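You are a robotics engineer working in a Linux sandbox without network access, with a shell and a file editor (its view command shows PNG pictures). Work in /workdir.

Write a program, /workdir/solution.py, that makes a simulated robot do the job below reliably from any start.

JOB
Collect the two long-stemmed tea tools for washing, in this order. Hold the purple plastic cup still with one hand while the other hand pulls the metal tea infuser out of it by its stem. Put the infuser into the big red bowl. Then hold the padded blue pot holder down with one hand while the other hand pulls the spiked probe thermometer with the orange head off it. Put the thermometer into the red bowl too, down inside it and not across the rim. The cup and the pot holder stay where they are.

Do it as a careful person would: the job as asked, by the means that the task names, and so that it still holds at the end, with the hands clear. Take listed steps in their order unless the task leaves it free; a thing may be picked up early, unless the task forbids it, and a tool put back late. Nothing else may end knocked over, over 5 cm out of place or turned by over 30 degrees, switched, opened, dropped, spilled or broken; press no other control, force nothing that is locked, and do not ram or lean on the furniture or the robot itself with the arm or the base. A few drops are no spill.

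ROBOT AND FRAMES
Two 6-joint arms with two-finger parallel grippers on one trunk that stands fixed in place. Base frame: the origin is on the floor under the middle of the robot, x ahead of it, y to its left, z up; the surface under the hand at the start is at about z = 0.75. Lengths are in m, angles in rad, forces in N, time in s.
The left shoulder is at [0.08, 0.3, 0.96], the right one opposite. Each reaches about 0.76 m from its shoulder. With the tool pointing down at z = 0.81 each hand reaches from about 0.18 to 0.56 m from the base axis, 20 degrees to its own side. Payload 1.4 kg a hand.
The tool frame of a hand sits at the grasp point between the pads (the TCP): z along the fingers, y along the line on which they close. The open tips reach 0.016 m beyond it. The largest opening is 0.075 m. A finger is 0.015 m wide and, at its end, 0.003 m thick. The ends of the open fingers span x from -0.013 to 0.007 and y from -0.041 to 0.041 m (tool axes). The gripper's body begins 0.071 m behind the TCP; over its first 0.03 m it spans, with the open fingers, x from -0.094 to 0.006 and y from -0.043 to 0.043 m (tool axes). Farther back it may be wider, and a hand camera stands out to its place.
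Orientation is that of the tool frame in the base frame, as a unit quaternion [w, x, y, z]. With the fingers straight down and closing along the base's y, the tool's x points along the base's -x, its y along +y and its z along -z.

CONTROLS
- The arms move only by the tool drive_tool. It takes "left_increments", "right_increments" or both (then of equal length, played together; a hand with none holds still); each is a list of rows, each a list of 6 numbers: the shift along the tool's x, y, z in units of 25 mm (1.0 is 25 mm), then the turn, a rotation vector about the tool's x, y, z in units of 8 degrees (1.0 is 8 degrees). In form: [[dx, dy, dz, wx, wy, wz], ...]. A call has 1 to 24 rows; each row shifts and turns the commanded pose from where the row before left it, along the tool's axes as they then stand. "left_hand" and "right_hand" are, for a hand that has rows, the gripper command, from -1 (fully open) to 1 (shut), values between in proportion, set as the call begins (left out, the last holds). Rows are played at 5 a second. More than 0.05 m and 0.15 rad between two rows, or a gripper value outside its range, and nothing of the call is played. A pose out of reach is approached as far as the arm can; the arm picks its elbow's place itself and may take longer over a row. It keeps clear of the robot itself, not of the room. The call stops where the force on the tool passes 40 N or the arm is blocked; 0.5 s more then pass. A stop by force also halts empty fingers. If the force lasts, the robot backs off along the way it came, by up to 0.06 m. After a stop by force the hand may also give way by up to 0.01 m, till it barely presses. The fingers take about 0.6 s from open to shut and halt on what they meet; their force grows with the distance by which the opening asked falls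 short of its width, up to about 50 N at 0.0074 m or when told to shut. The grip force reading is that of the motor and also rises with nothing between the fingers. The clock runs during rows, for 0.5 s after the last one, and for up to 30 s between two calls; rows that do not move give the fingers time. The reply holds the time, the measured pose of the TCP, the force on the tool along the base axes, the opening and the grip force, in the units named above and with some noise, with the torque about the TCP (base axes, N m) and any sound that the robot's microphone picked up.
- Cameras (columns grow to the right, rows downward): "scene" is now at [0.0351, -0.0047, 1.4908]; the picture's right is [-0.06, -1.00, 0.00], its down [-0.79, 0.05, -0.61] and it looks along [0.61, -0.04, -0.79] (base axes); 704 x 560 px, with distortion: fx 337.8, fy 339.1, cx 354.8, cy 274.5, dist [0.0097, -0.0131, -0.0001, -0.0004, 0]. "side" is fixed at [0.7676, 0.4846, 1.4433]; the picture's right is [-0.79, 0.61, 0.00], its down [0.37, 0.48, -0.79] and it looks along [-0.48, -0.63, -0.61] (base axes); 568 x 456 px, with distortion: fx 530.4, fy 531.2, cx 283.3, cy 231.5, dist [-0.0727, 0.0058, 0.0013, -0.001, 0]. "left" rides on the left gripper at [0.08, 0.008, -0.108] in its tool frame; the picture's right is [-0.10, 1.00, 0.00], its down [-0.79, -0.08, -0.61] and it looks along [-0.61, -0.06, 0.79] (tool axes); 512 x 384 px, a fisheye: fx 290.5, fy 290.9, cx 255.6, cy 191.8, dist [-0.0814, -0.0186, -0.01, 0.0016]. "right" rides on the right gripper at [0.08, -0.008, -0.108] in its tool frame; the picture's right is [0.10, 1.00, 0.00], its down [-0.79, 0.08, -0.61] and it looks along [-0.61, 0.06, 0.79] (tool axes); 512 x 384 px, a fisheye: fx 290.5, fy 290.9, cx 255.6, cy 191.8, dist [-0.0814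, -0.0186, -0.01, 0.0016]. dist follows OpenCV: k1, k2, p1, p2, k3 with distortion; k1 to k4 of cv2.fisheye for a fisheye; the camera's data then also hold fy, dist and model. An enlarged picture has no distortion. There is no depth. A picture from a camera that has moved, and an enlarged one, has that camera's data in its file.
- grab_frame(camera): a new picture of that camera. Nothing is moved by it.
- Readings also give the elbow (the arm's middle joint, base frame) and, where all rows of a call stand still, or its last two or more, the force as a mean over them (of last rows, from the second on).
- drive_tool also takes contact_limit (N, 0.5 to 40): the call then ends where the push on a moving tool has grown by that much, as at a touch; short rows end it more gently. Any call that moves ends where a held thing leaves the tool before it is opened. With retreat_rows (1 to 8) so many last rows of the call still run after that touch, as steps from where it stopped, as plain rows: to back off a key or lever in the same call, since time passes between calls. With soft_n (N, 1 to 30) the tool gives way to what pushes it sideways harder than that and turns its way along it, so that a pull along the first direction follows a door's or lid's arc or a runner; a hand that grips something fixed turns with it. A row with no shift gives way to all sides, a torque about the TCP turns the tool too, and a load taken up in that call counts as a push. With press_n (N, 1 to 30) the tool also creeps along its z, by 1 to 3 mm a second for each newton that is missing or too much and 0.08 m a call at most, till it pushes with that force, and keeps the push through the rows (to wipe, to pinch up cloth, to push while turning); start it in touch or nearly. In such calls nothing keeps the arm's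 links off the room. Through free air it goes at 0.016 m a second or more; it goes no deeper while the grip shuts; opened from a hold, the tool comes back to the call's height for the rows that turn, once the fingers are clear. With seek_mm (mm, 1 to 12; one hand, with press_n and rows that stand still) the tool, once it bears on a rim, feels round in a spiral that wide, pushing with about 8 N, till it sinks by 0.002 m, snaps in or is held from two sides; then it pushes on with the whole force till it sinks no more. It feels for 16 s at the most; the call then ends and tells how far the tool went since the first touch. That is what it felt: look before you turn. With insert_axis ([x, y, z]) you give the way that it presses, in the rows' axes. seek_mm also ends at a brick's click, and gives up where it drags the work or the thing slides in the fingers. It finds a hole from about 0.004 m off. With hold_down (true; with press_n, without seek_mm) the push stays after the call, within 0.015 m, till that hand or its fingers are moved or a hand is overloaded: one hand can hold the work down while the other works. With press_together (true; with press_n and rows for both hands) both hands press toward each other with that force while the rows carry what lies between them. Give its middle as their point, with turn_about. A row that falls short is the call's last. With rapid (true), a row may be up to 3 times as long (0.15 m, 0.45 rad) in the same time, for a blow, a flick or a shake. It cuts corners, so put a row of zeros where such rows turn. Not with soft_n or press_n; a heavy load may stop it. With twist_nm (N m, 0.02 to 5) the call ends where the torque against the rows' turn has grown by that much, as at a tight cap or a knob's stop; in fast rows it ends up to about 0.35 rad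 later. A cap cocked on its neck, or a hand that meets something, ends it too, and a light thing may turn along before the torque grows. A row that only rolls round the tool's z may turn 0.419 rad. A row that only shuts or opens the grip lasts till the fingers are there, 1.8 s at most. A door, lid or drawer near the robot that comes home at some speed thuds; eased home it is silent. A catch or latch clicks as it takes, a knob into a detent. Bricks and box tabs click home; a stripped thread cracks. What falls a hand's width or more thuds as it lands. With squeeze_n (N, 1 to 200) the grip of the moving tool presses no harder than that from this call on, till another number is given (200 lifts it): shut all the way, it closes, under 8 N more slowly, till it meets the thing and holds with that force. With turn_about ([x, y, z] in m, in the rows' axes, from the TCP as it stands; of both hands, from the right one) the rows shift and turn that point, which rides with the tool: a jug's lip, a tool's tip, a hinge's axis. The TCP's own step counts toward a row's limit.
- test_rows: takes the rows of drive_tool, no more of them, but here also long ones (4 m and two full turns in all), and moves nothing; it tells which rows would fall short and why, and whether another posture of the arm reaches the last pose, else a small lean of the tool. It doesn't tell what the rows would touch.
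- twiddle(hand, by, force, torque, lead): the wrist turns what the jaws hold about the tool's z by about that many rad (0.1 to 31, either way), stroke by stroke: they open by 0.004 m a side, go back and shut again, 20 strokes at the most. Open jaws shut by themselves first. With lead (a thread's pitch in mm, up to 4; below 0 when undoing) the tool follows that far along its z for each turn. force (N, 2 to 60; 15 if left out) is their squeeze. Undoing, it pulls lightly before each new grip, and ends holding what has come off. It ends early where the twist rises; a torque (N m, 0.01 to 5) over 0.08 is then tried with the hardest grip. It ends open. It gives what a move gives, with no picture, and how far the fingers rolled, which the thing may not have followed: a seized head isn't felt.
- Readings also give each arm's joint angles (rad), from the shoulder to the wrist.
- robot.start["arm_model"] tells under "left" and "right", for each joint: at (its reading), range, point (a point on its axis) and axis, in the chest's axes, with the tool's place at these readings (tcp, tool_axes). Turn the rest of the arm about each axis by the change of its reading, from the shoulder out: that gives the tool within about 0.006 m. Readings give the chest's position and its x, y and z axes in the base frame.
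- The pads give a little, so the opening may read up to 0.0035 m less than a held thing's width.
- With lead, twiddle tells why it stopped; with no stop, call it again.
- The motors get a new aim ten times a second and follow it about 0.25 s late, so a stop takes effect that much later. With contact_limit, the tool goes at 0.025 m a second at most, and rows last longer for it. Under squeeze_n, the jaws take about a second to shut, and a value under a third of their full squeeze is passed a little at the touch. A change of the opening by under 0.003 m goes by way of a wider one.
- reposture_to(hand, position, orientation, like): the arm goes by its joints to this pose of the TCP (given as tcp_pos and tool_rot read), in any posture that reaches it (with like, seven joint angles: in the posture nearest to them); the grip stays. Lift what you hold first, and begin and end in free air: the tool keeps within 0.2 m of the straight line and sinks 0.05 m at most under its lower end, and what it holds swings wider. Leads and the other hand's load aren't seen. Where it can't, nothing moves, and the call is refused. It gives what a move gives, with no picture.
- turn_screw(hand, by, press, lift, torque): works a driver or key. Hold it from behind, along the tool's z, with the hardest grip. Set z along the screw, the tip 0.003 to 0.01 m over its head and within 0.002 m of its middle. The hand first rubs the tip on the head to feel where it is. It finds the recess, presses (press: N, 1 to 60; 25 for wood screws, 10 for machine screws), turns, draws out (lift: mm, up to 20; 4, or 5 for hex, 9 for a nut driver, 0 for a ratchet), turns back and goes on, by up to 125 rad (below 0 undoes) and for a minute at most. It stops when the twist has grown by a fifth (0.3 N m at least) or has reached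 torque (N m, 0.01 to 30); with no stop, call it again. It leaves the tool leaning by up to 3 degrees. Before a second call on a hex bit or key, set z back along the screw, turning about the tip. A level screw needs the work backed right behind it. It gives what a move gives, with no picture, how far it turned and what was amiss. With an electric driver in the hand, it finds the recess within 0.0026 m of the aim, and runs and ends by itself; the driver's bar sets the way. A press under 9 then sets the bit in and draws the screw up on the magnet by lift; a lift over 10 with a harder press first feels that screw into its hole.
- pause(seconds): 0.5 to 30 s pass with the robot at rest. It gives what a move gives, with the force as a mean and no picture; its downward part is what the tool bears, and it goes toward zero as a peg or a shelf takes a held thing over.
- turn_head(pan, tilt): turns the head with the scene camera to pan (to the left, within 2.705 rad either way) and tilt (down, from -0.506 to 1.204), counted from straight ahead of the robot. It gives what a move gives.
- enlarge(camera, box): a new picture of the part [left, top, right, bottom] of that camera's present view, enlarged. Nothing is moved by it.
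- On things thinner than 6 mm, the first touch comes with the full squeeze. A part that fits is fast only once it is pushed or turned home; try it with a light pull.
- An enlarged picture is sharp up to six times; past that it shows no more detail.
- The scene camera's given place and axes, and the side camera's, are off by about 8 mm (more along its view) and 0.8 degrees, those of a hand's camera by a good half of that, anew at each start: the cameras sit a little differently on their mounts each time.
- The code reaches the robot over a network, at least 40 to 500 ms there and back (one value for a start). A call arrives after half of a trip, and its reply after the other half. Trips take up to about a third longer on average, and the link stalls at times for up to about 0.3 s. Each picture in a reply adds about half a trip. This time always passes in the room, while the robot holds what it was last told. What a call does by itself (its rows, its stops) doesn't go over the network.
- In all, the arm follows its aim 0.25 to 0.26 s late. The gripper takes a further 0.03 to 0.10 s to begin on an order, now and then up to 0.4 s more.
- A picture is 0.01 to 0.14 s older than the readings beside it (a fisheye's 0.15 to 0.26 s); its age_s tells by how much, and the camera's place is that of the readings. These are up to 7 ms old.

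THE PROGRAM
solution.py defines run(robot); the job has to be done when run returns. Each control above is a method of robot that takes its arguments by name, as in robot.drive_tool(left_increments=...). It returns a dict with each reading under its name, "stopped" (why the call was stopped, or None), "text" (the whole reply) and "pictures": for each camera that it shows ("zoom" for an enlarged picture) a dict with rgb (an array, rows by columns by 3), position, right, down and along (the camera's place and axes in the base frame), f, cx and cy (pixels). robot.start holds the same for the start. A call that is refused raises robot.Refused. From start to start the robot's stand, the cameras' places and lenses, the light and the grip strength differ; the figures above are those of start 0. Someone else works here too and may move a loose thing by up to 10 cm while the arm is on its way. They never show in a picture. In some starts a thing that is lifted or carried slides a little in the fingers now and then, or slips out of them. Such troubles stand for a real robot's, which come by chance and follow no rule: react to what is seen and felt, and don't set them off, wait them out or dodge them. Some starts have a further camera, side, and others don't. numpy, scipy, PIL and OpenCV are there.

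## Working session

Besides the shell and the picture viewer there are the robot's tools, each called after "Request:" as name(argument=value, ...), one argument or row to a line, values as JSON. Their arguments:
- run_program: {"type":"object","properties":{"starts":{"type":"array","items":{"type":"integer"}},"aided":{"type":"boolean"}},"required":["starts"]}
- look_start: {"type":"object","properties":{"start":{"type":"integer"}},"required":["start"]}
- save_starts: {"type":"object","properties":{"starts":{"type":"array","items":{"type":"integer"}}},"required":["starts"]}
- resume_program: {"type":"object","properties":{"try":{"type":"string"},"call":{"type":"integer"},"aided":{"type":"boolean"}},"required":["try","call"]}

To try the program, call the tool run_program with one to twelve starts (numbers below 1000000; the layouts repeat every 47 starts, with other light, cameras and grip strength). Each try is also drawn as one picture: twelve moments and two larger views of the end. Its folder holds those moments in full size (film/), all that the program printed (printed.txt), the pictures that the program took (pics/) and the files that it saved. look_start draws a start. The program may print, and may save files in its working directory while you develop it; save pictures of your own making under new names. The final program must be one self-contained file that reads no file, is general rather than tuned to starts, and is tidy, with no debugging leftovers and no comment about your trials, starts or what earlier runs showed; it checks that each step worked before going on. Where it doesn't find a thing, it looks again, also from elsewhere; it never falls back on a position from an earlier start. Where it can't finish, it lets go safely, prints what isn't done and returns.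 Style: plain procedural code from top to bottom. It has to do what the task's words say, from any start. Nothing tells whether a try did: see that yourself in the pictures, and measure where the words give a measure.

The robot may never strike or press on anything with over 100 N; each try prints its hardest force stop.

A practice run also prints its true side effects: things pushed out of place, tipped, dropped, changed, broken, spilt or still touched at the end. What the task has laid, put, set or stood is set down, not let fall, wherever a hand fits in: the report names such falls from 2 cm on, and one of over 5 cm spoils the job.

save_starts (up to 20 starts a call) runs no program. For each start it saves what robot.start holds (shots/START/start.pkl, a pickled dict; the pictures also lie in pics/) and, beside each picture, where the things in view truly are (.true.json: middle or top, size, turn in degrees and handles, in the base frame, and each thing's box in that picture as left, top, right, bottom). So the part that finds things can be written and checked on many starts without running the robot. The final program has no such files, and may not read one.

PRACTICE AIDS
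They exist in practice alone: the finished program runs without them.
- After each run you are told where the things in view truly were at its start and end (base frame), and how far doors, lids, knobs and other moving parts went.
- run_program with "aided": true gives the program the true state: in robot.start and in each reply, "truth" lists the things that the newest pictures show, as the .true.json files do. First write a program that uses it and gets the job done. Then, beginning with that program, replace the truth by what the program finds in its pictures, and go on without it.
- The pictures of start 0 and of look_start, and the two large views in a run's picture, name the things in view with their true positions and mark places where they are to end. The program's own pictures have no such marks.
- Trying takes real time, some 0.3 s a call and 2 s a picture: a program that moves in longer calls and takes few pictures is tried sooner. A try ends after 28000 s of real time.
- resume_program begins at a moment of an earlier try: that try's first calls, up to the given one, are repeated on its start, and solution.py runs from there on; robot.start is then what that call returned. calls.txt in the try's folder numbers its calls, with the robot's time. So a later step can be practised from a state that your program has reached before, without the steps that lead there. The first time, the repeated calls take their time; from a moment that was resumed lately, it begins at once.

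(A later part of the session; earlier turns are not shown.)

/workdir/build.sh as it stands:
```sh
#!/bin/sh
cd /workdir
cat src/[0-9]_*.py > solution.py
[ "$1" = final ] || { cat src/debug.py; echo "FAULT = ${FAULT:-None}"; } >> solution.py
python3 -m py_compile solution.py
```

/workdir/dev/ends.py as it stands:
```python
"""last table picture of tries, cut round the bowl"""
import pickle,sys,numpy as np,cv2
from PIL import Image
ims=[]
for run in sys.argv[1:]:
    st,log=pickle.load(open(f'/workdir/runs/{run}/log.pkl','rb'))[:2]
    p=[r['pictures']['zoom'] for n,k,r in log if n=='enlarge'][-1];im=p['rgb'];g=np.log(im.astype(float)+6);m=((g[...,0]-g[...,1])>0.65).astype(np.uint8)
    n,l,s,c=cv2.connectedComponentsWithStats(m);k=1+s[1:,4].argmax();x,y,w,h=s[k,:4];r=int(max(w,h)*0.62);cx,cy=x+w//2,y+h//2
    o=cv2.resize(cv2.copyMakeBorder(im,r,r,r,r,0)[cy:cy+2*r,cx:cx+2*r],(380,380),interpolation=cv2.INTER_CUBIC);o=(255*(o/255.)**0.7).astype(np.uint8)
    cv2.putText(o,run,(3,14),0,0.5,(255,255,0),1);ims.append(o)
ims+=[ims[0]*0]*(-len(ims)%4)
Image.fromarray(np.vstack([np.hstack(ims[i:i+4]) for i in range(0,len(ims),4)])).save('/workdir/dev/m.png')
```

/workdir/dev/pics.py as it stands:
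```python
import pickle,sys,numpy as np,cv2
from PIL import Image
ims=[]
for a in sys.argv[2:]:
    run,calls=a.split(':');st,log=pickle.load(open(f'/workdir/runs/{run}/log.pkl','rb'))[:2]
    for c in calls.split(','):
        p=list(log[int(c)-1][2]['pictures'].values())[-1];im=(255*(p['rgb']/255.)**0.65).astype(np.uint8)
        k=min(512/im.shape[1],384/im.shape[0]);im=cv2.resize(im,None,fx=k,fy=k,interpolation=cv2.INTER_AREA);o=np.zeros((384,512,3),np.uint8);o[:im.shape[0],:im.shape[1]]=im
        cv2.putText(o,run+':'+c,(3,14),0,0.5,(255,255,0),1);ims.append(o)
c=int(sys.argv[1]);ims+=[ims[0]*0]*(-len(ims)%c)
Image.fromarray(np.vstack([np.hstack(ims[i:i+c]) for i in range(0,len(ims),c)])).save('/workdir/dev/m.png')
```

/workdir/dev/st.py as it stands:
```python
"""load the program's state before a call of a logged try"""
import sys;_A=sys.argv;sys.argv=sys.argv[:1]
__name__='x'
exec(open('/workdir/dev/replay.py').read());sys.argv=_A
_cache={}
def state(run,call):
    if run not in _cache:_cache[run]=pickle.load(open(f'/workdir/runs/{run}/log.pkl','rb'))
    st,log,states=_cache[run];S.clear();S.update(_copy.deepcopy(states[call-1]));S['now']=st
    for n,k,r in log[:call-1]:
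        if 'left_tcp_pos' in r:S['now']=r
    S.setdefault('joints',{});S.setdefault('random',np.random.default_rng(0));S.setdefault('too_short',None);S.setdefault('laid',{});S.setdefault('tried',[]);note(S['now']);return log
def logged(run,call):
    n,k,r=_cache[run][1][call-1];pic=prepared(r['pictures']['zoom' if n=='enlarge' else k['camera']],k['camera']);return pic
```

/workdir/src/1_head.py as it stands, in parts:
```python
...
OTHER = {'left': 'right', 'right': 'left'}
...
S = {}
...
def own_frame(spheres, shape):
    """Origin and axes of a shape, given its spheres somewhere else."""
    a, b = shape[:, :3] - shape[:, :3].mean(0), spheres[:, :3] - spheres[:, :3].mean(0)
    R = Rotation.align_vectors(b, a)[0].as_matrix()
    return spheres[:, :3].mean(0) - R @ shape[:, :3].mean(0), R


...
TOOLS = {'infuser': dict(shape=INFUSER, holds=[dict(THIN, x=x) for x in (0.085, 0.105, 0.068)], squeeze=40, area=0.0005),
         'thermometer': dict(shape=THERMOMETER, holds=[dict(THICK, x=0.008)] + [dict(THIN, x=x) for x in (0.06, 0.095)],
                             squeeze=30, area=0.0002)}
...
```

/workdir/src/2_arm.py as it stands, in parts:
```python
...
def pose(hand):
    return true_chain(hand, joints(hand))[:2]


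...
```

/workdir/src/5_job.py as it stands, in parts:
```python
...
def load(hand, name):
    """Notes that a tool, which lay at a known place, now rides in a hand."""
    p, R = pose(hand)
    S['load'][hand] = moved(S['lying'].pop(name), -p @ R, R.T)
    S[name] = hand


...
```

```bash
cd /workdir && python3 dev/ends.py 020_start31 020_start33 020_start1001 020_start20002 020_start300003 020_start54; for s in 31 33 1001 54; do echo == $s; grep "FAULT\|Trouble\|heard\|^filling\|STEP\|spot_\|TRUTH\|grip" runs/020_start$s/printed.txt | cut -c1-130; done
```

```text
== 31
STEP clear_hands [] at call 2 unknown out t 2.8
FAULT plan {'infuser': 30, 'thermometer': 9}
STEP find_tool ['infuser'] at call 6 unknown out t 14.0
filling 10000.0 2.9
STEP pull_infuser [] at call 8 cup out t 14.0
   [28] grip left 0.0651 True
   [33] grip right 0.0046 True
STEP lay_in_bowl ['infuser'] at call 37 right out t 83.2
FAULT drop infuser [0.539 0.052 0.993]
Trouble: the right arm was stopped: slipped
STEP clear_hands [] at call 40 right out t 93.3
   [41] grip right 0.0 False
STEP find_tool ['infuser'] at call 43 unknown out t 101.0
filling 3.1 20.3
STEP pick_up ['thermometer'] at call 45 bowl out t 101.0
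   [59] grip left 0.0275 True
FAULT drop thermometer [0.432 0.216 0.829]
Trouble: the left arm was stopped: slipped
STEP clear_hands [] at call 63 bowl left t 147.8
   [64] grip left 0.0 False
STEP find_tool ['thermometer'] at call 69 bowl unknown t 167.5
filling 20.5 20.0
STEP pick_up ['thermometer'] at call 71 bowl out t 167.5
   [85] grip left 0.0275 True
STEP lay_in_bowl ['thermometer'] at call 90 bowl left t 222.0
STEP find_tool ['thermometer'] at call 105 bowl unknown t 254.8
filling 20.0 37.9
STEP clear_hands [] at call 106 bowl bowl t 254.8
== 33
STEP clear_hands [] at call 2 unknown out t 2.5
FAULT plan {'infuser': 44, 'thermometer': 23}
STEP find_tool ['infuser'] at call 6 unknown out t 12.8
filling 10000.0 4.8
STEP pull_infuser [] at call 8 cup out t 12.8
   [26] grip left 0.065 True
   [29] grip right 0.0048 True
STEP lay_in_bowl ['infuser'] at call 33 right out t 76.4
FAULT drop infuser [ 0.474 -0.076  0.926]
   [37] ['heard: thud']
Trouble: the right arm was stopped: slipped
STEP clear_hands [] at call 38 right out t 89.8
   [39] grip right 0.0 False
STEP find_tool ['infuser'] at call 42 unknown out t 99.2
filling 4.8 29.4
STEP pick_up ['thermometer'] at call 44 bowl out t 99.2
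   [58] grip left 0.0275 True
Trouble: the left arm was stopped: stopped in row 12 (left hand): the held thing left the tool; the commanded pose is now the meas
STEP clear_hands [] at call 60 bowl left t 139.5
   [61] grip left 0.0 False
STEP find_tool ['thermometer'] at call 66 bowl unknown t 156.8
filling 29.7 29.3
STEP pick_up ['thermometer'] at call 68 bowl out t 156.8
   [82] grip left 0.0272 True
FAULT drop thermometer [0.426 0.168 0.829]
Trouble: the left arm was stopped: slipped
STEP clear_hands [] at call 86 bowl left t 200.6
   [87] grip left 0.0003 False
STEP find_tool ['thermometer'] at call 92 bowl unknown t 219.6
filling 29.7 29.8
STEP pick_up ['thermometer'] at call 94 bowl out t 219.6
   [107] grip left 0.0272 True
STEP lay_in_bowl ['thermometer'] at call 112 bowl left t 266.5
STEP find_tool ['thermometer'] at call 126 bowl unknown t 296.6
filling 29.5 41.0
STEP clear_hands [] at call 127 bowl bowl t 296.6
== 1001
STEP clear_hands [] at call 2 unknown out t 2.8
FAULT plan {'infuser': 37, 'thermometer': 15}
STEP find_tool ['infuser'] at call 6 unknown out t 13.7
filling 10000.0 2.8
STEP pull_infuser [] at call 8 cup out t 13.7
   [26] grip left 0.0645 True
   [29] grip right 0.0047 True
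STEP lay_in_bowl ['infuser'] at call 33 right out t 78.5
FAULT drop infuser [ 0.475 -0.083  0.962]
   [35] TRUTH MOVED popcorn bowl [0.45, -0.1, 0.805] [0.454, -0.097, 0.805]
   [35] ['heard: thud']
Trouble: the right arm was stopped: slipped
STEP clear_hands [] at call 36 right out t 90.0
   [37] grip right 0.0 False
STEP find_tool ['infuser'] at call 39 unknown out t 96.4
filling 2.7 24.8
STEP pick_up ['thermometer'] at call 41 bowl out t 96.4
   [55] grip left 0.0275 True
STEP lay_in_bowl ['thermometer'] at call 60 bowl left t 146.4
FAULT drop thermometer [0.375 0.186 0.89 ]
   [62] ['heard: thud']
Trouble: the left arm was stopped: slipped
STEP clear_hands [] at call 63 bowl left t 156.2
   [64] grip left 0.0 False
STEP find_tool ['thermometer'] at call 66 bowl unknown t 162.9
filling 25.0 25.0
STEP pick_up ['thermometer'] at call 68 bowl out t 162.9
   [82] grip left 0.0272 True
STEP lay_in_bowl ['thermometer'] at call 87 bowl left t 211.6
STEP find_tool ['thermometer'] at call 101 bowl unknown t 243.3
filling 24.9 28.5
STEP clear_hands [] at call 102 bowl bowl t 243.3
== 54
STEP clear_hands [] at call 2 unknown out t 2.8
FAULT plan {'infuser': 12, 'thermometer': 19}
STEP find_tool ['infuser'] at call 6 unknown out t 14.7
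filling 10000.0 2.1
STEP pull_infuser [] at call 8 cup out t 14.7
   [27] grip left 0.0645 True
   [30] grip right 0.0047 True
FAULT drop infuser [0.607 0.144 0.924]
Trouble: the right arm was stopped: slipped
STEP clear_hands [] at call 33 right out t 76.8
   [34] grip right 0.0 False
STEP find_tool ['infuser'] at call 41 unknown out t 100.6
filling 1.9 2.0
STEP pull_infuser [] at call 43 cup out t 100.6
   [61] grip left 0.0643 True
   [64] grip right 0.0047 True
STEP lay_in_bowl ['infuser'] at call 68 right out t 167.2
STEP find_tool ['infuser'] at call 84 unknown out t 203.9
filling 2.1 23.3
STEP pick_up ['thermometer'] at call 86 bowl out t 203.9
   [100] grip left 0.0272 True
STEP lay_in_bowl ['thermometer'] at call 105 bowl left t 261.7
FAULT drop thermometer [0.414 0.154 0.9  ]
Trouble: the left arm was stopped: slipped
STEP clear_hands [] at call 108 bowl left t 272.9
   [109] grip left 0.0 False
STEP find_tool ['thermometer'] at call 111 bowl unknown t 279.8
filling 23.5 24.1
STEP pick_up ['thermometer'] at call 113 bowl out t 279.8
   [127] grip left 0.0275 True
Trouble: the left arm was stopped: stopped in row 14 (left hand): the held thing left the tool; the commanded pose is now the meas
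STEP clear_hands [] at call 129 bowl left t 328.6
   [130] grip left 0.0 False
STEP find_tool ['thermometer'] at call 135 bowl unknown t 347.8
filling 24.3 23.4
STEP pick_up ['thermometer'] at call 137 bowl out t 347.8
   [151] grip left 0.0272 True
STEP lay_in_bowl ['thermometer'] at call 157 bowl left t 406.4
STEP find_tool ['thermometer'] at call 171 bowl unknown t 442.4
filling 23.2 38.1
STEP clear_hands [] at call 172 bowl bowl t 442.4
```

View /workdir/dev/m.png

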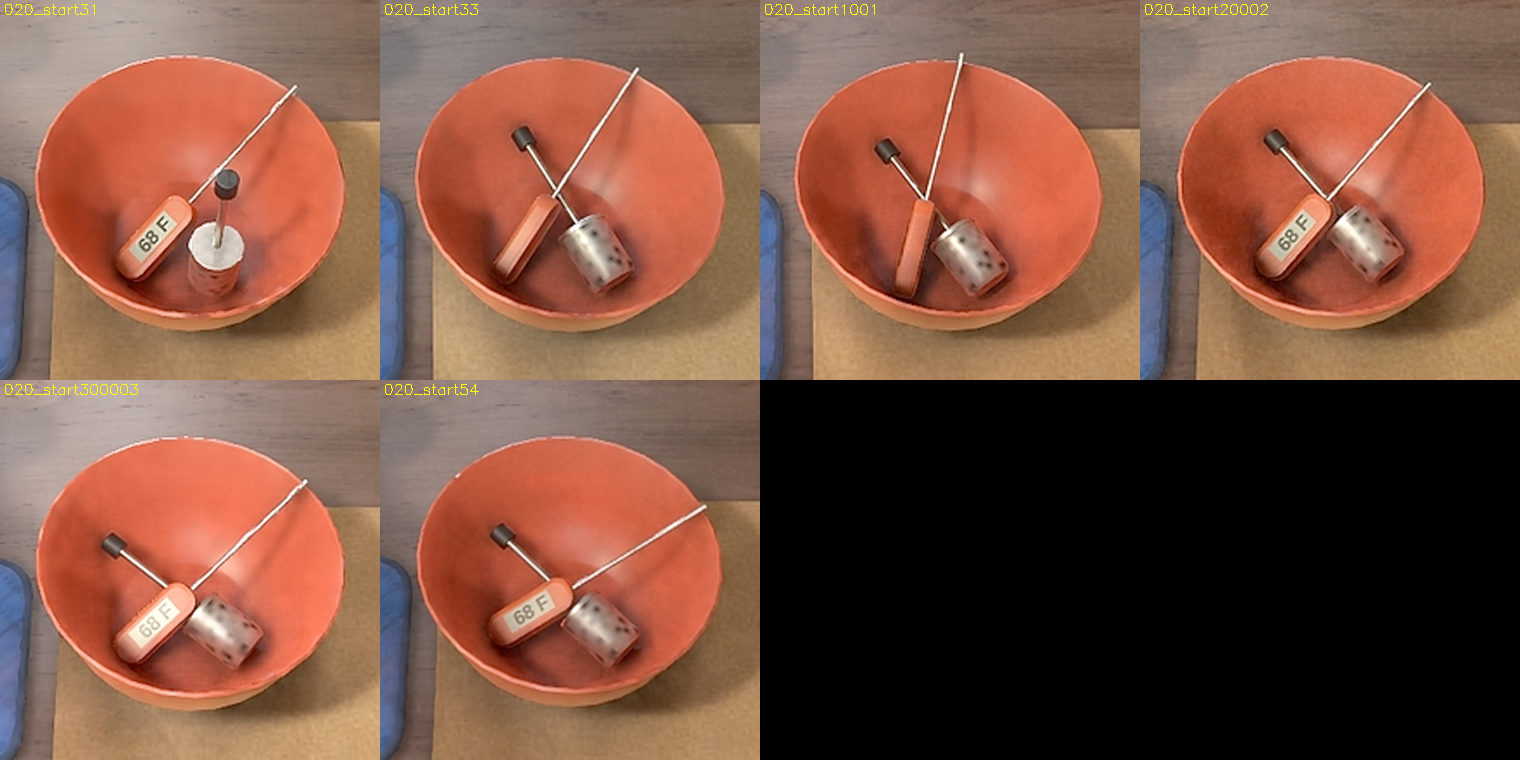

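```bash
cd /workdir && python3 - <<'EOF'
import pickle,numpy as np
for run,cs in(('020_start33',range(57,62)),('020_start54',range(126,131))):
    st,log,states=pickle.load(open(f'runs/{run}/log.pkl','rb'))
    for c in cs:
        n,k,r=log[c-1]
        print(run,c,n,{a:(len(b) if isinstance(b,list) else b) for a,b in k.items()},r.get('left_tcp_pos'),r.get('left_gripper_width'),r.get('left_grip_force'),r.get('left_ft_force'),r.get('stopped'))
        for t in r.get('truth') or []:
            if t['name']=='probe thermometer':print('      ',t['centre'],t['yaw'],t['tilt'],t['foot_top_z'])
EOF
grep -l "held thing left" runs/*/printed.txt; python3 dev/pics.py 3 020_start33:56,59,60 020_start54:125,128,129
```

```text
020_start33 57 drive_tool {'left_increments': 8} [0.4272, 0.1629, 0.7798] 0.0509 0.1 [-0.6, 0.8, 1.8] None
       [0.43, 0.106, 0.77] -90.0 0 [0.762, 0.779]
020_start33 58 drive_tool {'squeeze_n': 30, 'left_increments': 7, 'left_hand': 1.0} [0.4277, 0.1627, 0.7776] 0.0275 29.4 [1.5, 0.0, 1.5] None
       [0.43, 0.106, 0.77] -90.0 0 [0.762, 0.779]
020_start33 59 grab_frame {'camera': 'left'} None None None None None
       [0.43, 0.106, 0.77] -90.0 0 [0.762, 0.779]
020_start33 60 drive_tool {'left_increments': 12} [0.4274, 0.1695, 0.8318] 0.0 19.1 [0.8, -0.1, -0.1] stopped in row 12 (left hand): the held thing left the tool; the commanded pose is now the measured one
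       [0.428, 0.108, 0.77] -88.0 0 [0.762, 0.779]
020_start33 61 drive_tool {'squeeze_n': 30, 'left_increments': 7, 'left_hand': 1.0} [0.4274, 0.1695, 0.8319] 0.0 18.9 [0.1, -1.1, -0.3] None
       [0.428, 0.108, 0.77] -88.0 0 [0.762, 0.779]
020_start54 126 drive_tool {'left_increments': 8} [0.4133, 0.1438, 0.7971] 0.0498 0.0 [-0.1, -0.2, 1.8] None
       [0.419, 0.107, 0.821] -81.0 33 [0.761, 0.881]
020_start54 127 drive_tool {'squeeze_n': 30, 'left_increments': 7, 'left_hand': 1.0} [0.4132, 0.1439, 0.7953] 0.0275 30.5 [-1.3, -0.2, 0.9] None
       [0.421, 0.108, 0.821] -80.0 33 [0.761, 0.881]
020_start54 128 grab_frame {'camera': 'left'} None None None None None
       [0.421, 0.108, 0.821] -80.0 33 [0.761, 0.881]
020_start54 129 drive_tool {'left_increments': 14} [0.4049, 0.2129, 0.8063] 0.0 39.8 [0.9, 0.3, -1.1] stopped in row 14 (left hand): the held thing left the tool; the commanded pose is now the measured one
       [0.416, 0.135, 0.77] -81.0 1 [0.761, 0.778]
020_start54 130 drive_tool {'squeeze_n': 30, 'left_increments': 7, 'left_hand': 1.0} [0.4049, 0.2124, 0.8062] 0.0 40.0 [-3.5, 0.6, 0.0] None
       [0.416, 0.135, 0.77] -81.0 1 [0.761, 0.778]
runs/020_start33/printed.txt
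runs/020_start54/printed.txtTraceback (most recent call last):
  File "/workdir/dev/pics.py", line 7, in <module>
    p=list(log[int(c)-1][2]['pictures'].values())[-1];im=(255*(p['rgb']/255.)**0.65).astype(np.uint8)
      ~~~~~~~~~~~~~~~~~~~~~~~~~~~~~~~~~~~~~~~~~~~^^^^
IndexError: list index out of range
```

View /workdir/dev/m.png

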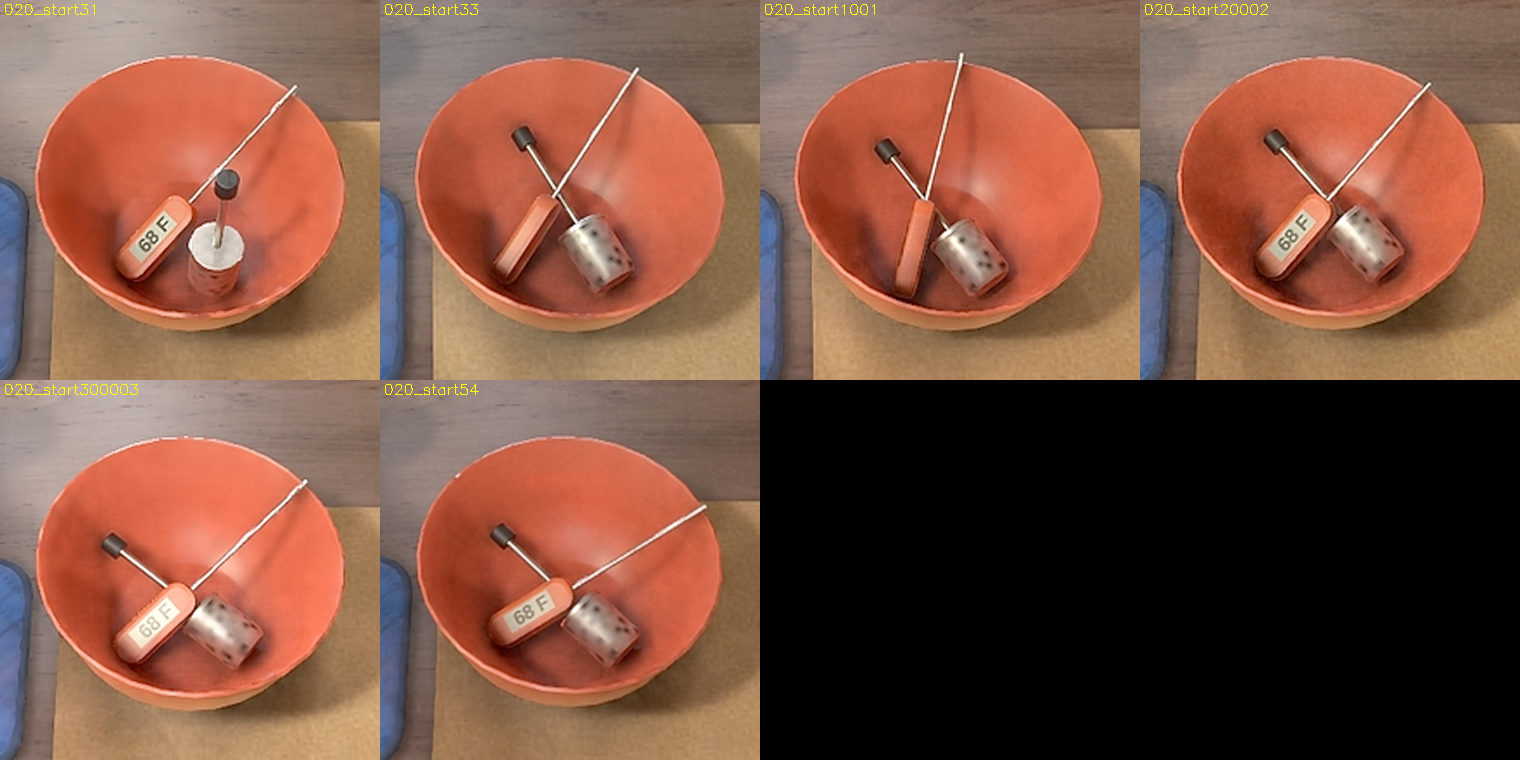

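```bash
cd /workdir && python3 - <<'EOF'
import pickle,numpy as np,cv2,glob,os
from PIL import Image
ims=[]
for run in ['020_start33','020_start54','020_start31','019_start43','019_start7','016_start33']:
    st,log,states=pickle.load(open(f'runs/{run}/log.pkl','rb'))
    for c,(n,k,r) in enumerate(log,1):
        if n=='drive_tool' and k.get('squeeze_n')==30 and 'left_hand' in k and r['left_gripper_width']>0.02 and log[c][0]=='grab_frame':
            im=log[c][2]['pictures']['left']['rgb'][90:290,156:356];im=cv2.resize((255*(im/255.)**0.65).astype(np.uint8),(380,380),interpolation=cv2.INTER_CUBIC)
            lost='LOST' if log[c+1][2].get('stopped') and 'left the' in log[c+1][2]['stopped'] else ''
            cv2.putText(im,'%s:%d %s'%(run,c,lost),(3,14),0,0.5,(255,255,0),1);ims.append(im)
            print(run,c,r['left_tcp_pos'],r['left_gripper_width'],r['left_grip_force'],lost,log[c+1][2]['left_gripper_width'],log[c+1][2]['left_grip_force'])
ims+=[ims[0]*0]*(-len(ims)%4)
Image.fromarray(np.vstack([np.hstack(ims[i:i+4]) for i in range(0,len(ims),4)])).save('dev/m.png')
st,log,states=pickle.load(open(f'runs/020_start33/log.pkl','rb'));print(log[59][2]['text'])
EOF
sed -n '/STEP pick_up/,/STEP clear_hands/p' runs/020_start33/printed.txt | head -24 | cut -c1-200
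```

```text
020_start33 58 [0.4277, 0.1627, 0.7776] 0.0275 29.4 LOST 0.0 19.1
020_start33 82 [0.4213, 0.1633, 0.7796] 0.0272 27.3  0.0272 27.2
020_start33 107 [0.4209, 0.1728, 0.7787] 0.0272 26.6  0.0272 27.2
020_start54 100 [0.43, 0.2016, 0.7838] 0.0272 30.3  0.0272 30.3
020_start54 127 [0.4132, 0.1439, 0.7953] 0.0275 30.5 LOST 0.0 39.8
020_start54 151 [0.4062, 0.1827, 0.7837] 0.0272 31.1  0.0272 29.7
020_start31 59 [0.4269, 0.2015, 0.7796] 0.0275 29.1  0.0275 29.5
020_start31 85 [0.4235, 0.2067, 0.7799] 0.0275 28.8  0.0275 28.8
019_start43 66 [0.4278, 0.1536, 0.7856] 0.0273 28.1  0.0273 27.6
019_start7 67 [0.4313, 0.2031, 0.7815] 0.0274 30.4  0.0274 30.6
016_start33 58 [0.4273, 0.1624, 0.7782] 0.0272 27.7  0.0272 27.9
t: 139.5
left_tcp_pos: [0.4274, 0.1695, 0.8318]
left_tool_rot: [0.018, 0.684, 0.726, -0.06]
left_ft_force: [0.8, -0.1, -0.1]
left_mean force: [0.96, -0.52, -2.21]
left_ft_torque: [0.02, 0.05, -0.03]
left_gripper_width: 0.0
left_grip_force: 19.1
left_joint angles: [0.389, 0.641, 0.0, 1.562, 0.949, 1.447, -1.122]
left_elbow: [0.2239, 0.2329, 1.172]
right_tcp_pos: [0.3548, 0.0949, 0.7838]
right_tool_rot: [-0.097, 0.905, -0.329, 0.252]
right_ft_force: [0.5, 0.8, -0.9]
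right_mean force: [-0.62, -2.0, 4.94]
right_ft_torque: [0.02, -0.07, 0.01]
right_gripper_width: 0.0
right_grip_force: 38.6
right_joint angles: [1.168, 0.92, 0.0, 1.477, 0.501, 2.065, -1.337]
right_elbow: [0.1501, -0.0879, 1.1199]
left joints allow a turn about the tool's z of: [0.873, -3.316]
chest position: [0.0, 0.0001, 0.9599]
chest axes: [[1.0, 0.0, 0.0], [0.0, 1.0, 0.0], [0.0, 0.0, 1.0]]
head pan, tilt: [0.0, 0.922]
stopped in row 12 (left hand): the held thing left the tool; the commanded pose is now the measured one
STEP pick_up ['thermometer'] at call 44 bowl out t 99.2
plan_pick (np.float64(0.03034593964343815), 'left', ({'opening': 0.05, 'widths': (0.012, 0.033), 'x': 0.008}, 0, np.float64(82.2457832152835), np.float64(-0.15999646356633848)))
plan_press [  -0.062   -0.02     3.229   60.119 -134.435] 0.28
   [48] right dtcp [-2.0, -1.0, -4.0] {'bowl': [0, -1, 0], 'pad': [0, 0, 0], 'head': [0, 0, 0]} [(15, {'bowl': 0.4, 'pad': 0.3, 'head': 0.5})] 1 
   [49] scene dtcp  {'cup': [0, 0, 0], 'bowl': [0, 1, 0], 'pad': [0, 0, 0]} [(15, {'cup': 0.7, 'bowl': 0.4, 'pad': 0.1})] 1 
   [50-50] straight right [0.355 0.092 0.789] err [ 0.9 -2.5 -0.7] [-0.6 -0.  -0.2] room 0.030 gap 0.160
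   [51] contact move [ 8.3  7.5 17.1] [-1.0, -2.4, 4.7]
press [-0.004  -0.0025 -0.0062] [-1.0, -2.4, 4.7]
   [54] left dtcp [2.0, -1.0, -3.0] {'cup': [-1, 0, 0], 'bowl': [-1, 0, 0], 'head': [-1, -1, 1]} [(20, {'cup': 0.8, 'bowl': 0.4, 'head': 0.3})] 1 
   [56] left dtcp [-1.0, -1.0, -0.0] {'cup': [-1, 0, 0], 'bowl': [0, 0, 0], 'head': [0, 0, 0]} [(9, {'cup': 0.4, 'bowl': 0.3, 'head': 0.3})] 1 
   [57-57] straight left [0.431 0.158 0.781] err [-0.4 -0.  -0.1] [-0.   0.  -0.2] room 0.030 gap 0.031
   [58] grip left 0.0275 True
   [59] left dtcp [-0.0, 0.0, -0.0] {'head': [0, 0, 0]} [(2, {'head': 0.3})] 1 
   [60] STOPPED stopped in row 12 (left hand): the held thing left the tool; the commanded pose is now the measured one
Trouble: the left arm was stopped: stopped in row 12 (left hand): the held thing left the tool; the commanded pose is now the measured one
STEP clear_hands [] at call 60 bowl left t 139.5
STEP pick_up ['thermometer'] at call 68 bowl out t 156.8
plan_pick (np.float64(0.029560949223157613), 'left', ({'opening': 0.05, 'widths': (0.012, 0.033), 'x': 0.008}, 0, np.float64(82.27506315215696), np.float64(0.19995700183223164)))
plan_press [  -0.062   -0.036   10.785   60.347 -140.   ] 0.29
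   [72] right dtcp [-1.0, -1.0, 1.0] {'bowl': [0, 0, 0], 'pad': [0, 0, 0], 'head': [0, 1, 0]} [(12, {'bowl': 0.3, 'pad': 0.3, 'head': 0.4})] 1 
   [73] scene dtcp  {'cup': [0, 0, 0], 'bowl': [0, 0, 0], 'pad': [0, 0, 0]} [(32, {'cup': 0.6, 'bowl': 0.4, 'pad': 0.1})] 1 
   [74-74] straight right [0.357 0.075 0.789] err [ 1.9 -1.7  0.6] [-0.3 -0.4  0.1] room 0.030 gap 0.180
   [75] contact move [ 8.8 10.2 17. ] [0.8, -0.5, 5.8]
press [-0.0047 -0.0022 -0.0065] [0.8, -0.5, 5.8]
```

View /workdir/dev/m.png

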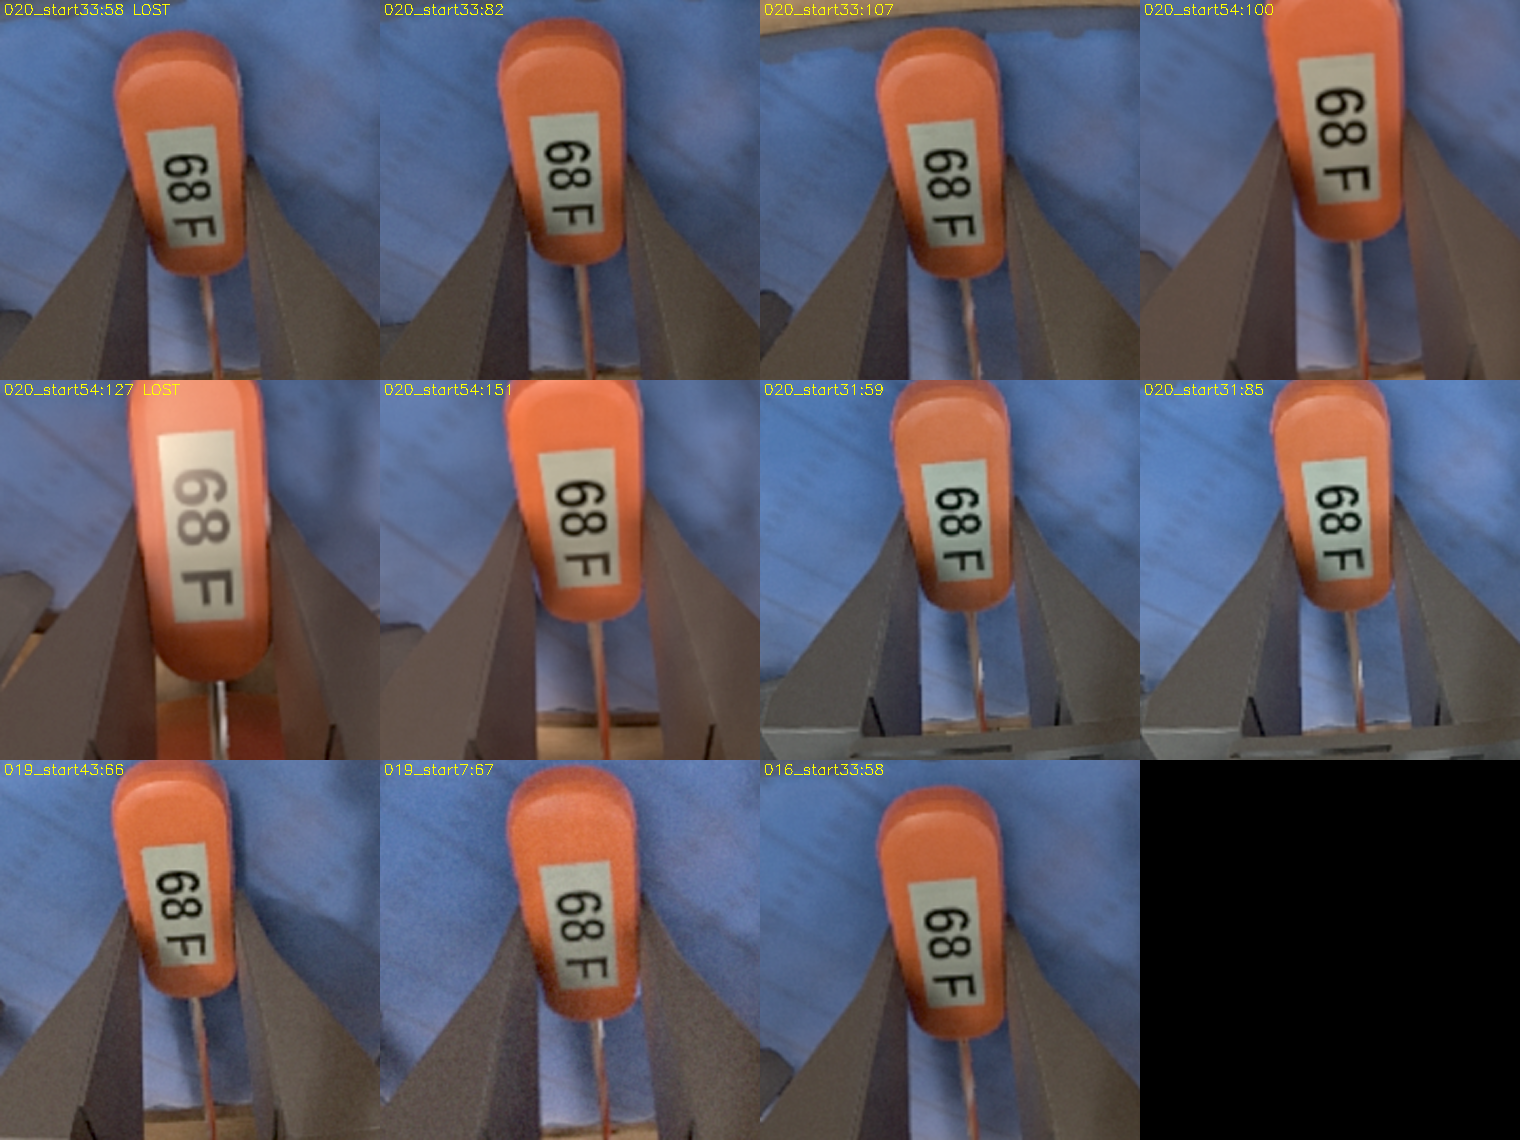

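```bash
cd /workdir && cat > dev/slide.py <<'EOF'
"""true middle of a carried tool in the tool frame, call by call"""
exec(open('/workdir/dev/st.py').read())
import os
for d in sorted(sum([glob.glob('/workdir/runs/'+a) for a in sys.argv[1:]],[])):
    run=os.path.basename(d);_cache.clear();_cache[run]=L=pickle.load(open(d+'/log.pkl','rb'));st,log,states=L;rows={};prev={}
    for c,(n,k,r) in enumerate(log,1):
        if n!='drive_tool' or c not in states or not states[c].get('load') or not r.get('truth'):continue
        state(run,c+1)
        for name,tn,mid in(('infuser','tea infuser',0.07),('thermometer','probe thermometer',0.058)):
            h=S[name];t=[t for t in r['truth'] if t['name']==tn]
            if h not in OTHER or not t or r[h+'_gripper_width']<0.002 or h+'_increments' not in k:continue
            p,R=pose(h);o,a=own_frame(S['load'][h],TOOLS[name]['shape'])
            rows.setdefault(name,[]).append((c,1000*((np.array(t[0]['centre'])-p)@R-(o+mid*a[:,0]))))
    for name,v in rows.items():
        E=np.array([e for c,e in v]);j=np.linalg.norm(np.diff(E,axis=0),axis=1) if len(E)>1 else np.zeros(1)
        print(run,name,'first',E[0].round(),'last',E[-1].round(),'max',np.linalg.norm(E,axis=1).max().round(),'jump',j.max().round(),'at',v[j.argmax()+(len(E)>1)][0])
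EOF
python3 dev/slide.py '014*' '015*' '016*' '019*' '020*'
```

```text
014_start21 infuser first [-0.  2. -4.] last [-5. -1. -5.] max 8.0 jump 6.0 at 63
014_start21 thermometer first [-5. -3.  3.] last [-1. -3. -1.] max 7.0 jump 5.0 at 100
014_start22 infuser first [-2.  3. -2.] last [-0.  1. -3.] max 5.0 jump 2.0 at 38
014_start22 thermometer first [-3. -4.  2.] last [ 1. -1. -1.] max 6.0 jump 6.0 at 82
014_start3 infuser first [ 2.  4. -4.] last [ 1.  1. -3.] max 6.0 jump 4.0 at 37
014_start3 thermometer first [-5. -4.  3.] last [ 1. -1. -1.] max 8.0 jump 11.0 at 73
014_start4 infuser first [ 1. -1. -2.] last [-1.  0. -0.] max 3.0 jump 5.0 at 33
014_start4 thermometer first [-4. -3.  1.] last [-0. -2. -0.] max 5.0 jump 4.0 at 69
015_start23 infuser first [ 2.  2. -2.] last [ 1.  1. -5.] max 5.0 jump 4.0 at 41
015_start23 thermometer first [-2. -3.  1.] last [ 0. -0. -0.] max 4.0 jump 5.0 at 74
015_start24 infuser first [ 1. -0.  1.] last [-0.  0.  0.] max 2.0 jump 3.0 at 33
015_start24 thermometer first [-2. -0.  2.] last [-1.  1.  1.] max 4.0 jump 5.0 at 73
015_start25 infuser first [ 1.  4. -2.] last [-1.  3. -4.] max 5.0 jump 3.0 at 37
015_start25 thermometer first [-5. -3.  3.] last [-2. -1.  1.] max 7.0 jump 6.0 at 73
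015_start26 infuser first [ 1.  2. -2.] last [ 0. -0. -3.] max 5.0 jump 4.0 at 35
015_start26 thermometer first [-1. -4.  1.] last [ 1. -1. -2.] max 5.0 jump 4.0 at 75
015_start27 infuser first [-0.  3.  1.] last [-1. -0. -3.] max 4.0 jump 3.0 at 43
015_start27 thermometer first [-1. -2.  2.] last [ 1. -0. -0.] max 5.0 jump 5.0 at 72
015_start28 infuser first [-1.  4. -2.] last [-2.  3. -1.] max 5.0 jump 4.0 at 34
015_start28 thermometer first [-4. -5.  2.] last [ 1. -3. -1.] max 9.0 jump 11.0 at 71
015_start29 infuser first [1. 4. 0.] last [ 2. -2.  0.] max 4.0 jump 4.0 at 37
015_start29 thermometer first [-4. -7.  2.] last [-0. -4. -1.] max 9.0 jump 7.0 at 71
015_start30 infuser first [-0.  3. -3.] last [ 1.  2. -0.] max 6.0 jump 3.0 at 38
015_start30 thermometer first [-3. -4.  3.] last [ 1. -4.  0.] max 6.0 jump 6.0 at 70
016_start31 infuser first [ 1.  1. -5.] last [ 154. -154.   77.] max 231.0 jump 230.0 at 36
016_start32 infuser first [ 1.  0. -2.] last [ 78.  20. 149.] max 169.0 jump 171.0 at 37
016_start32 thermometer first [-4. -4.  1.] last [ 25. -21. 113.] max 117.0 jump 114.0 at 64
016_start33 infuser first [ 1.  2. -2.] last [ 24.   5. 109.] max 111.0 jump 113.0 at 37
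016_start33 thermometer first [-3. -3.  1.] last [ 49.  67. 159.] max 179.0 jump 178.0 at 65
016_start34 infuser first [ 1.  1. -3.] last [-5. -1. -2.] max 207.0 jump 212.0 at 49
016_start34 thermometer first [-4. -3.  2.] last [ 16. -17. 117.] max 119.0 jump 116.0 at 89
019_start38 infuser first [-2.  2. -2.] last [-3.  2. -6.] max 7.0 jump 3.0 at 47
019_start38 thermometer first [-3. -3.  1.] last [ 1. -3. -0.] max 7.0 jump 8.0 at 73
019_start43 infuser first [-0.  3. -1.] last [-1.  3. -4.] max 5.0 jump 2.0 at 35
019_start43 thermometer first [-4. -5.  3.] last [-1. -3. -0.] max 7.0 jump 6.0 at 72
019_start44 infuser first [ 1. -1. -1.] last [ 4.  3. -1.] max 5.0 jump 5.0 at 30
019_start44 thermometer first [-3. -4.  2.] last [-2. -4.  2.] max 5.0 jump 6.0 at 70
019_start45 infuser first [ 1. -0. -2.] last [ 1. -1. -0.] max 3.0 jump 4.0 at 34
019_start45 thermometer first [-3. -2.  2.] last [-1. -1.  1.] max 5.0 jump 5.0 at 70
019_start46 infuser first [0. 2. 1.] last [-1.  3.  0.] max 4.0 jump 4.0 at 34
019_start46 thermometer first [-3. -3.  2.] last [-3. -3.  1.] max 5.0 jump 6.0 at 70
019_start7 infuser first [ 0.  1. -3.] last [ 2. -2. -2.] max 4.0 jump 3.0 at 39
019_start7 thermometer first [-4. -3.  3.] last [-3. -4.  0.] max 6.0 jump 5.0 at 73
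020_start1001 infuser first [ 0. -1. -0.] last [ 33.  13. 144.] max 148.0 jump 150.0 at 35
020_start1001 thermometer first [-2. -3.  2.] last [ 1.  1. -0.] max 112.0 jump 111.0 at 84
020_start20002 infuser first [-1. -3. -1.] last [ 31.  -9. 123.] max 127.0 jump 126.0 at 35
020_start20002 thermometer first [-4. -3.  2.] last [-1. -3.  1.] max 46.0 jump 44.0 at 83
020_start300003 infuser first [ 1.  3. -2.] last [ 76.  15. 196.] max 211.0 jump 212.0 at 35
020_start300003 thermometer first [-3. -5.  2.] last [ 1. -3. -0.] max 98.0 jump 97.0 at 62
020_start31 infuser first [-0.  3. -4.] last [203.   5. -17.] max 203.0 jump 203.0 at 39
020_start31 thermometer first [-4. -5.  1.] last [ 3. -2. -1.] max 50.0 jump 49.0 at 87
020_start33 infuser first [ 0.  1. -0.] last [ 19.  -0. 108.] max 110.0 jump 110.0 at 37
020_start33 thermometer first [-3. -3.  1.] last [-2. -2.  0.] max 49.0 jump 48.0 at 85
020_start54 infuser first [ 1. -0. -3.] last [ 2. -1. -5.] max 67.0 jump 66.0 at 64
020_start54 thermometer first [-5. -5.  2.] last [-2. -7.  2.] max 75.0 jump 74.0 at 153
```

```bash
cd /workdir && FAULT="(2,2)" ./build.sh
```

```text
(no output)
```

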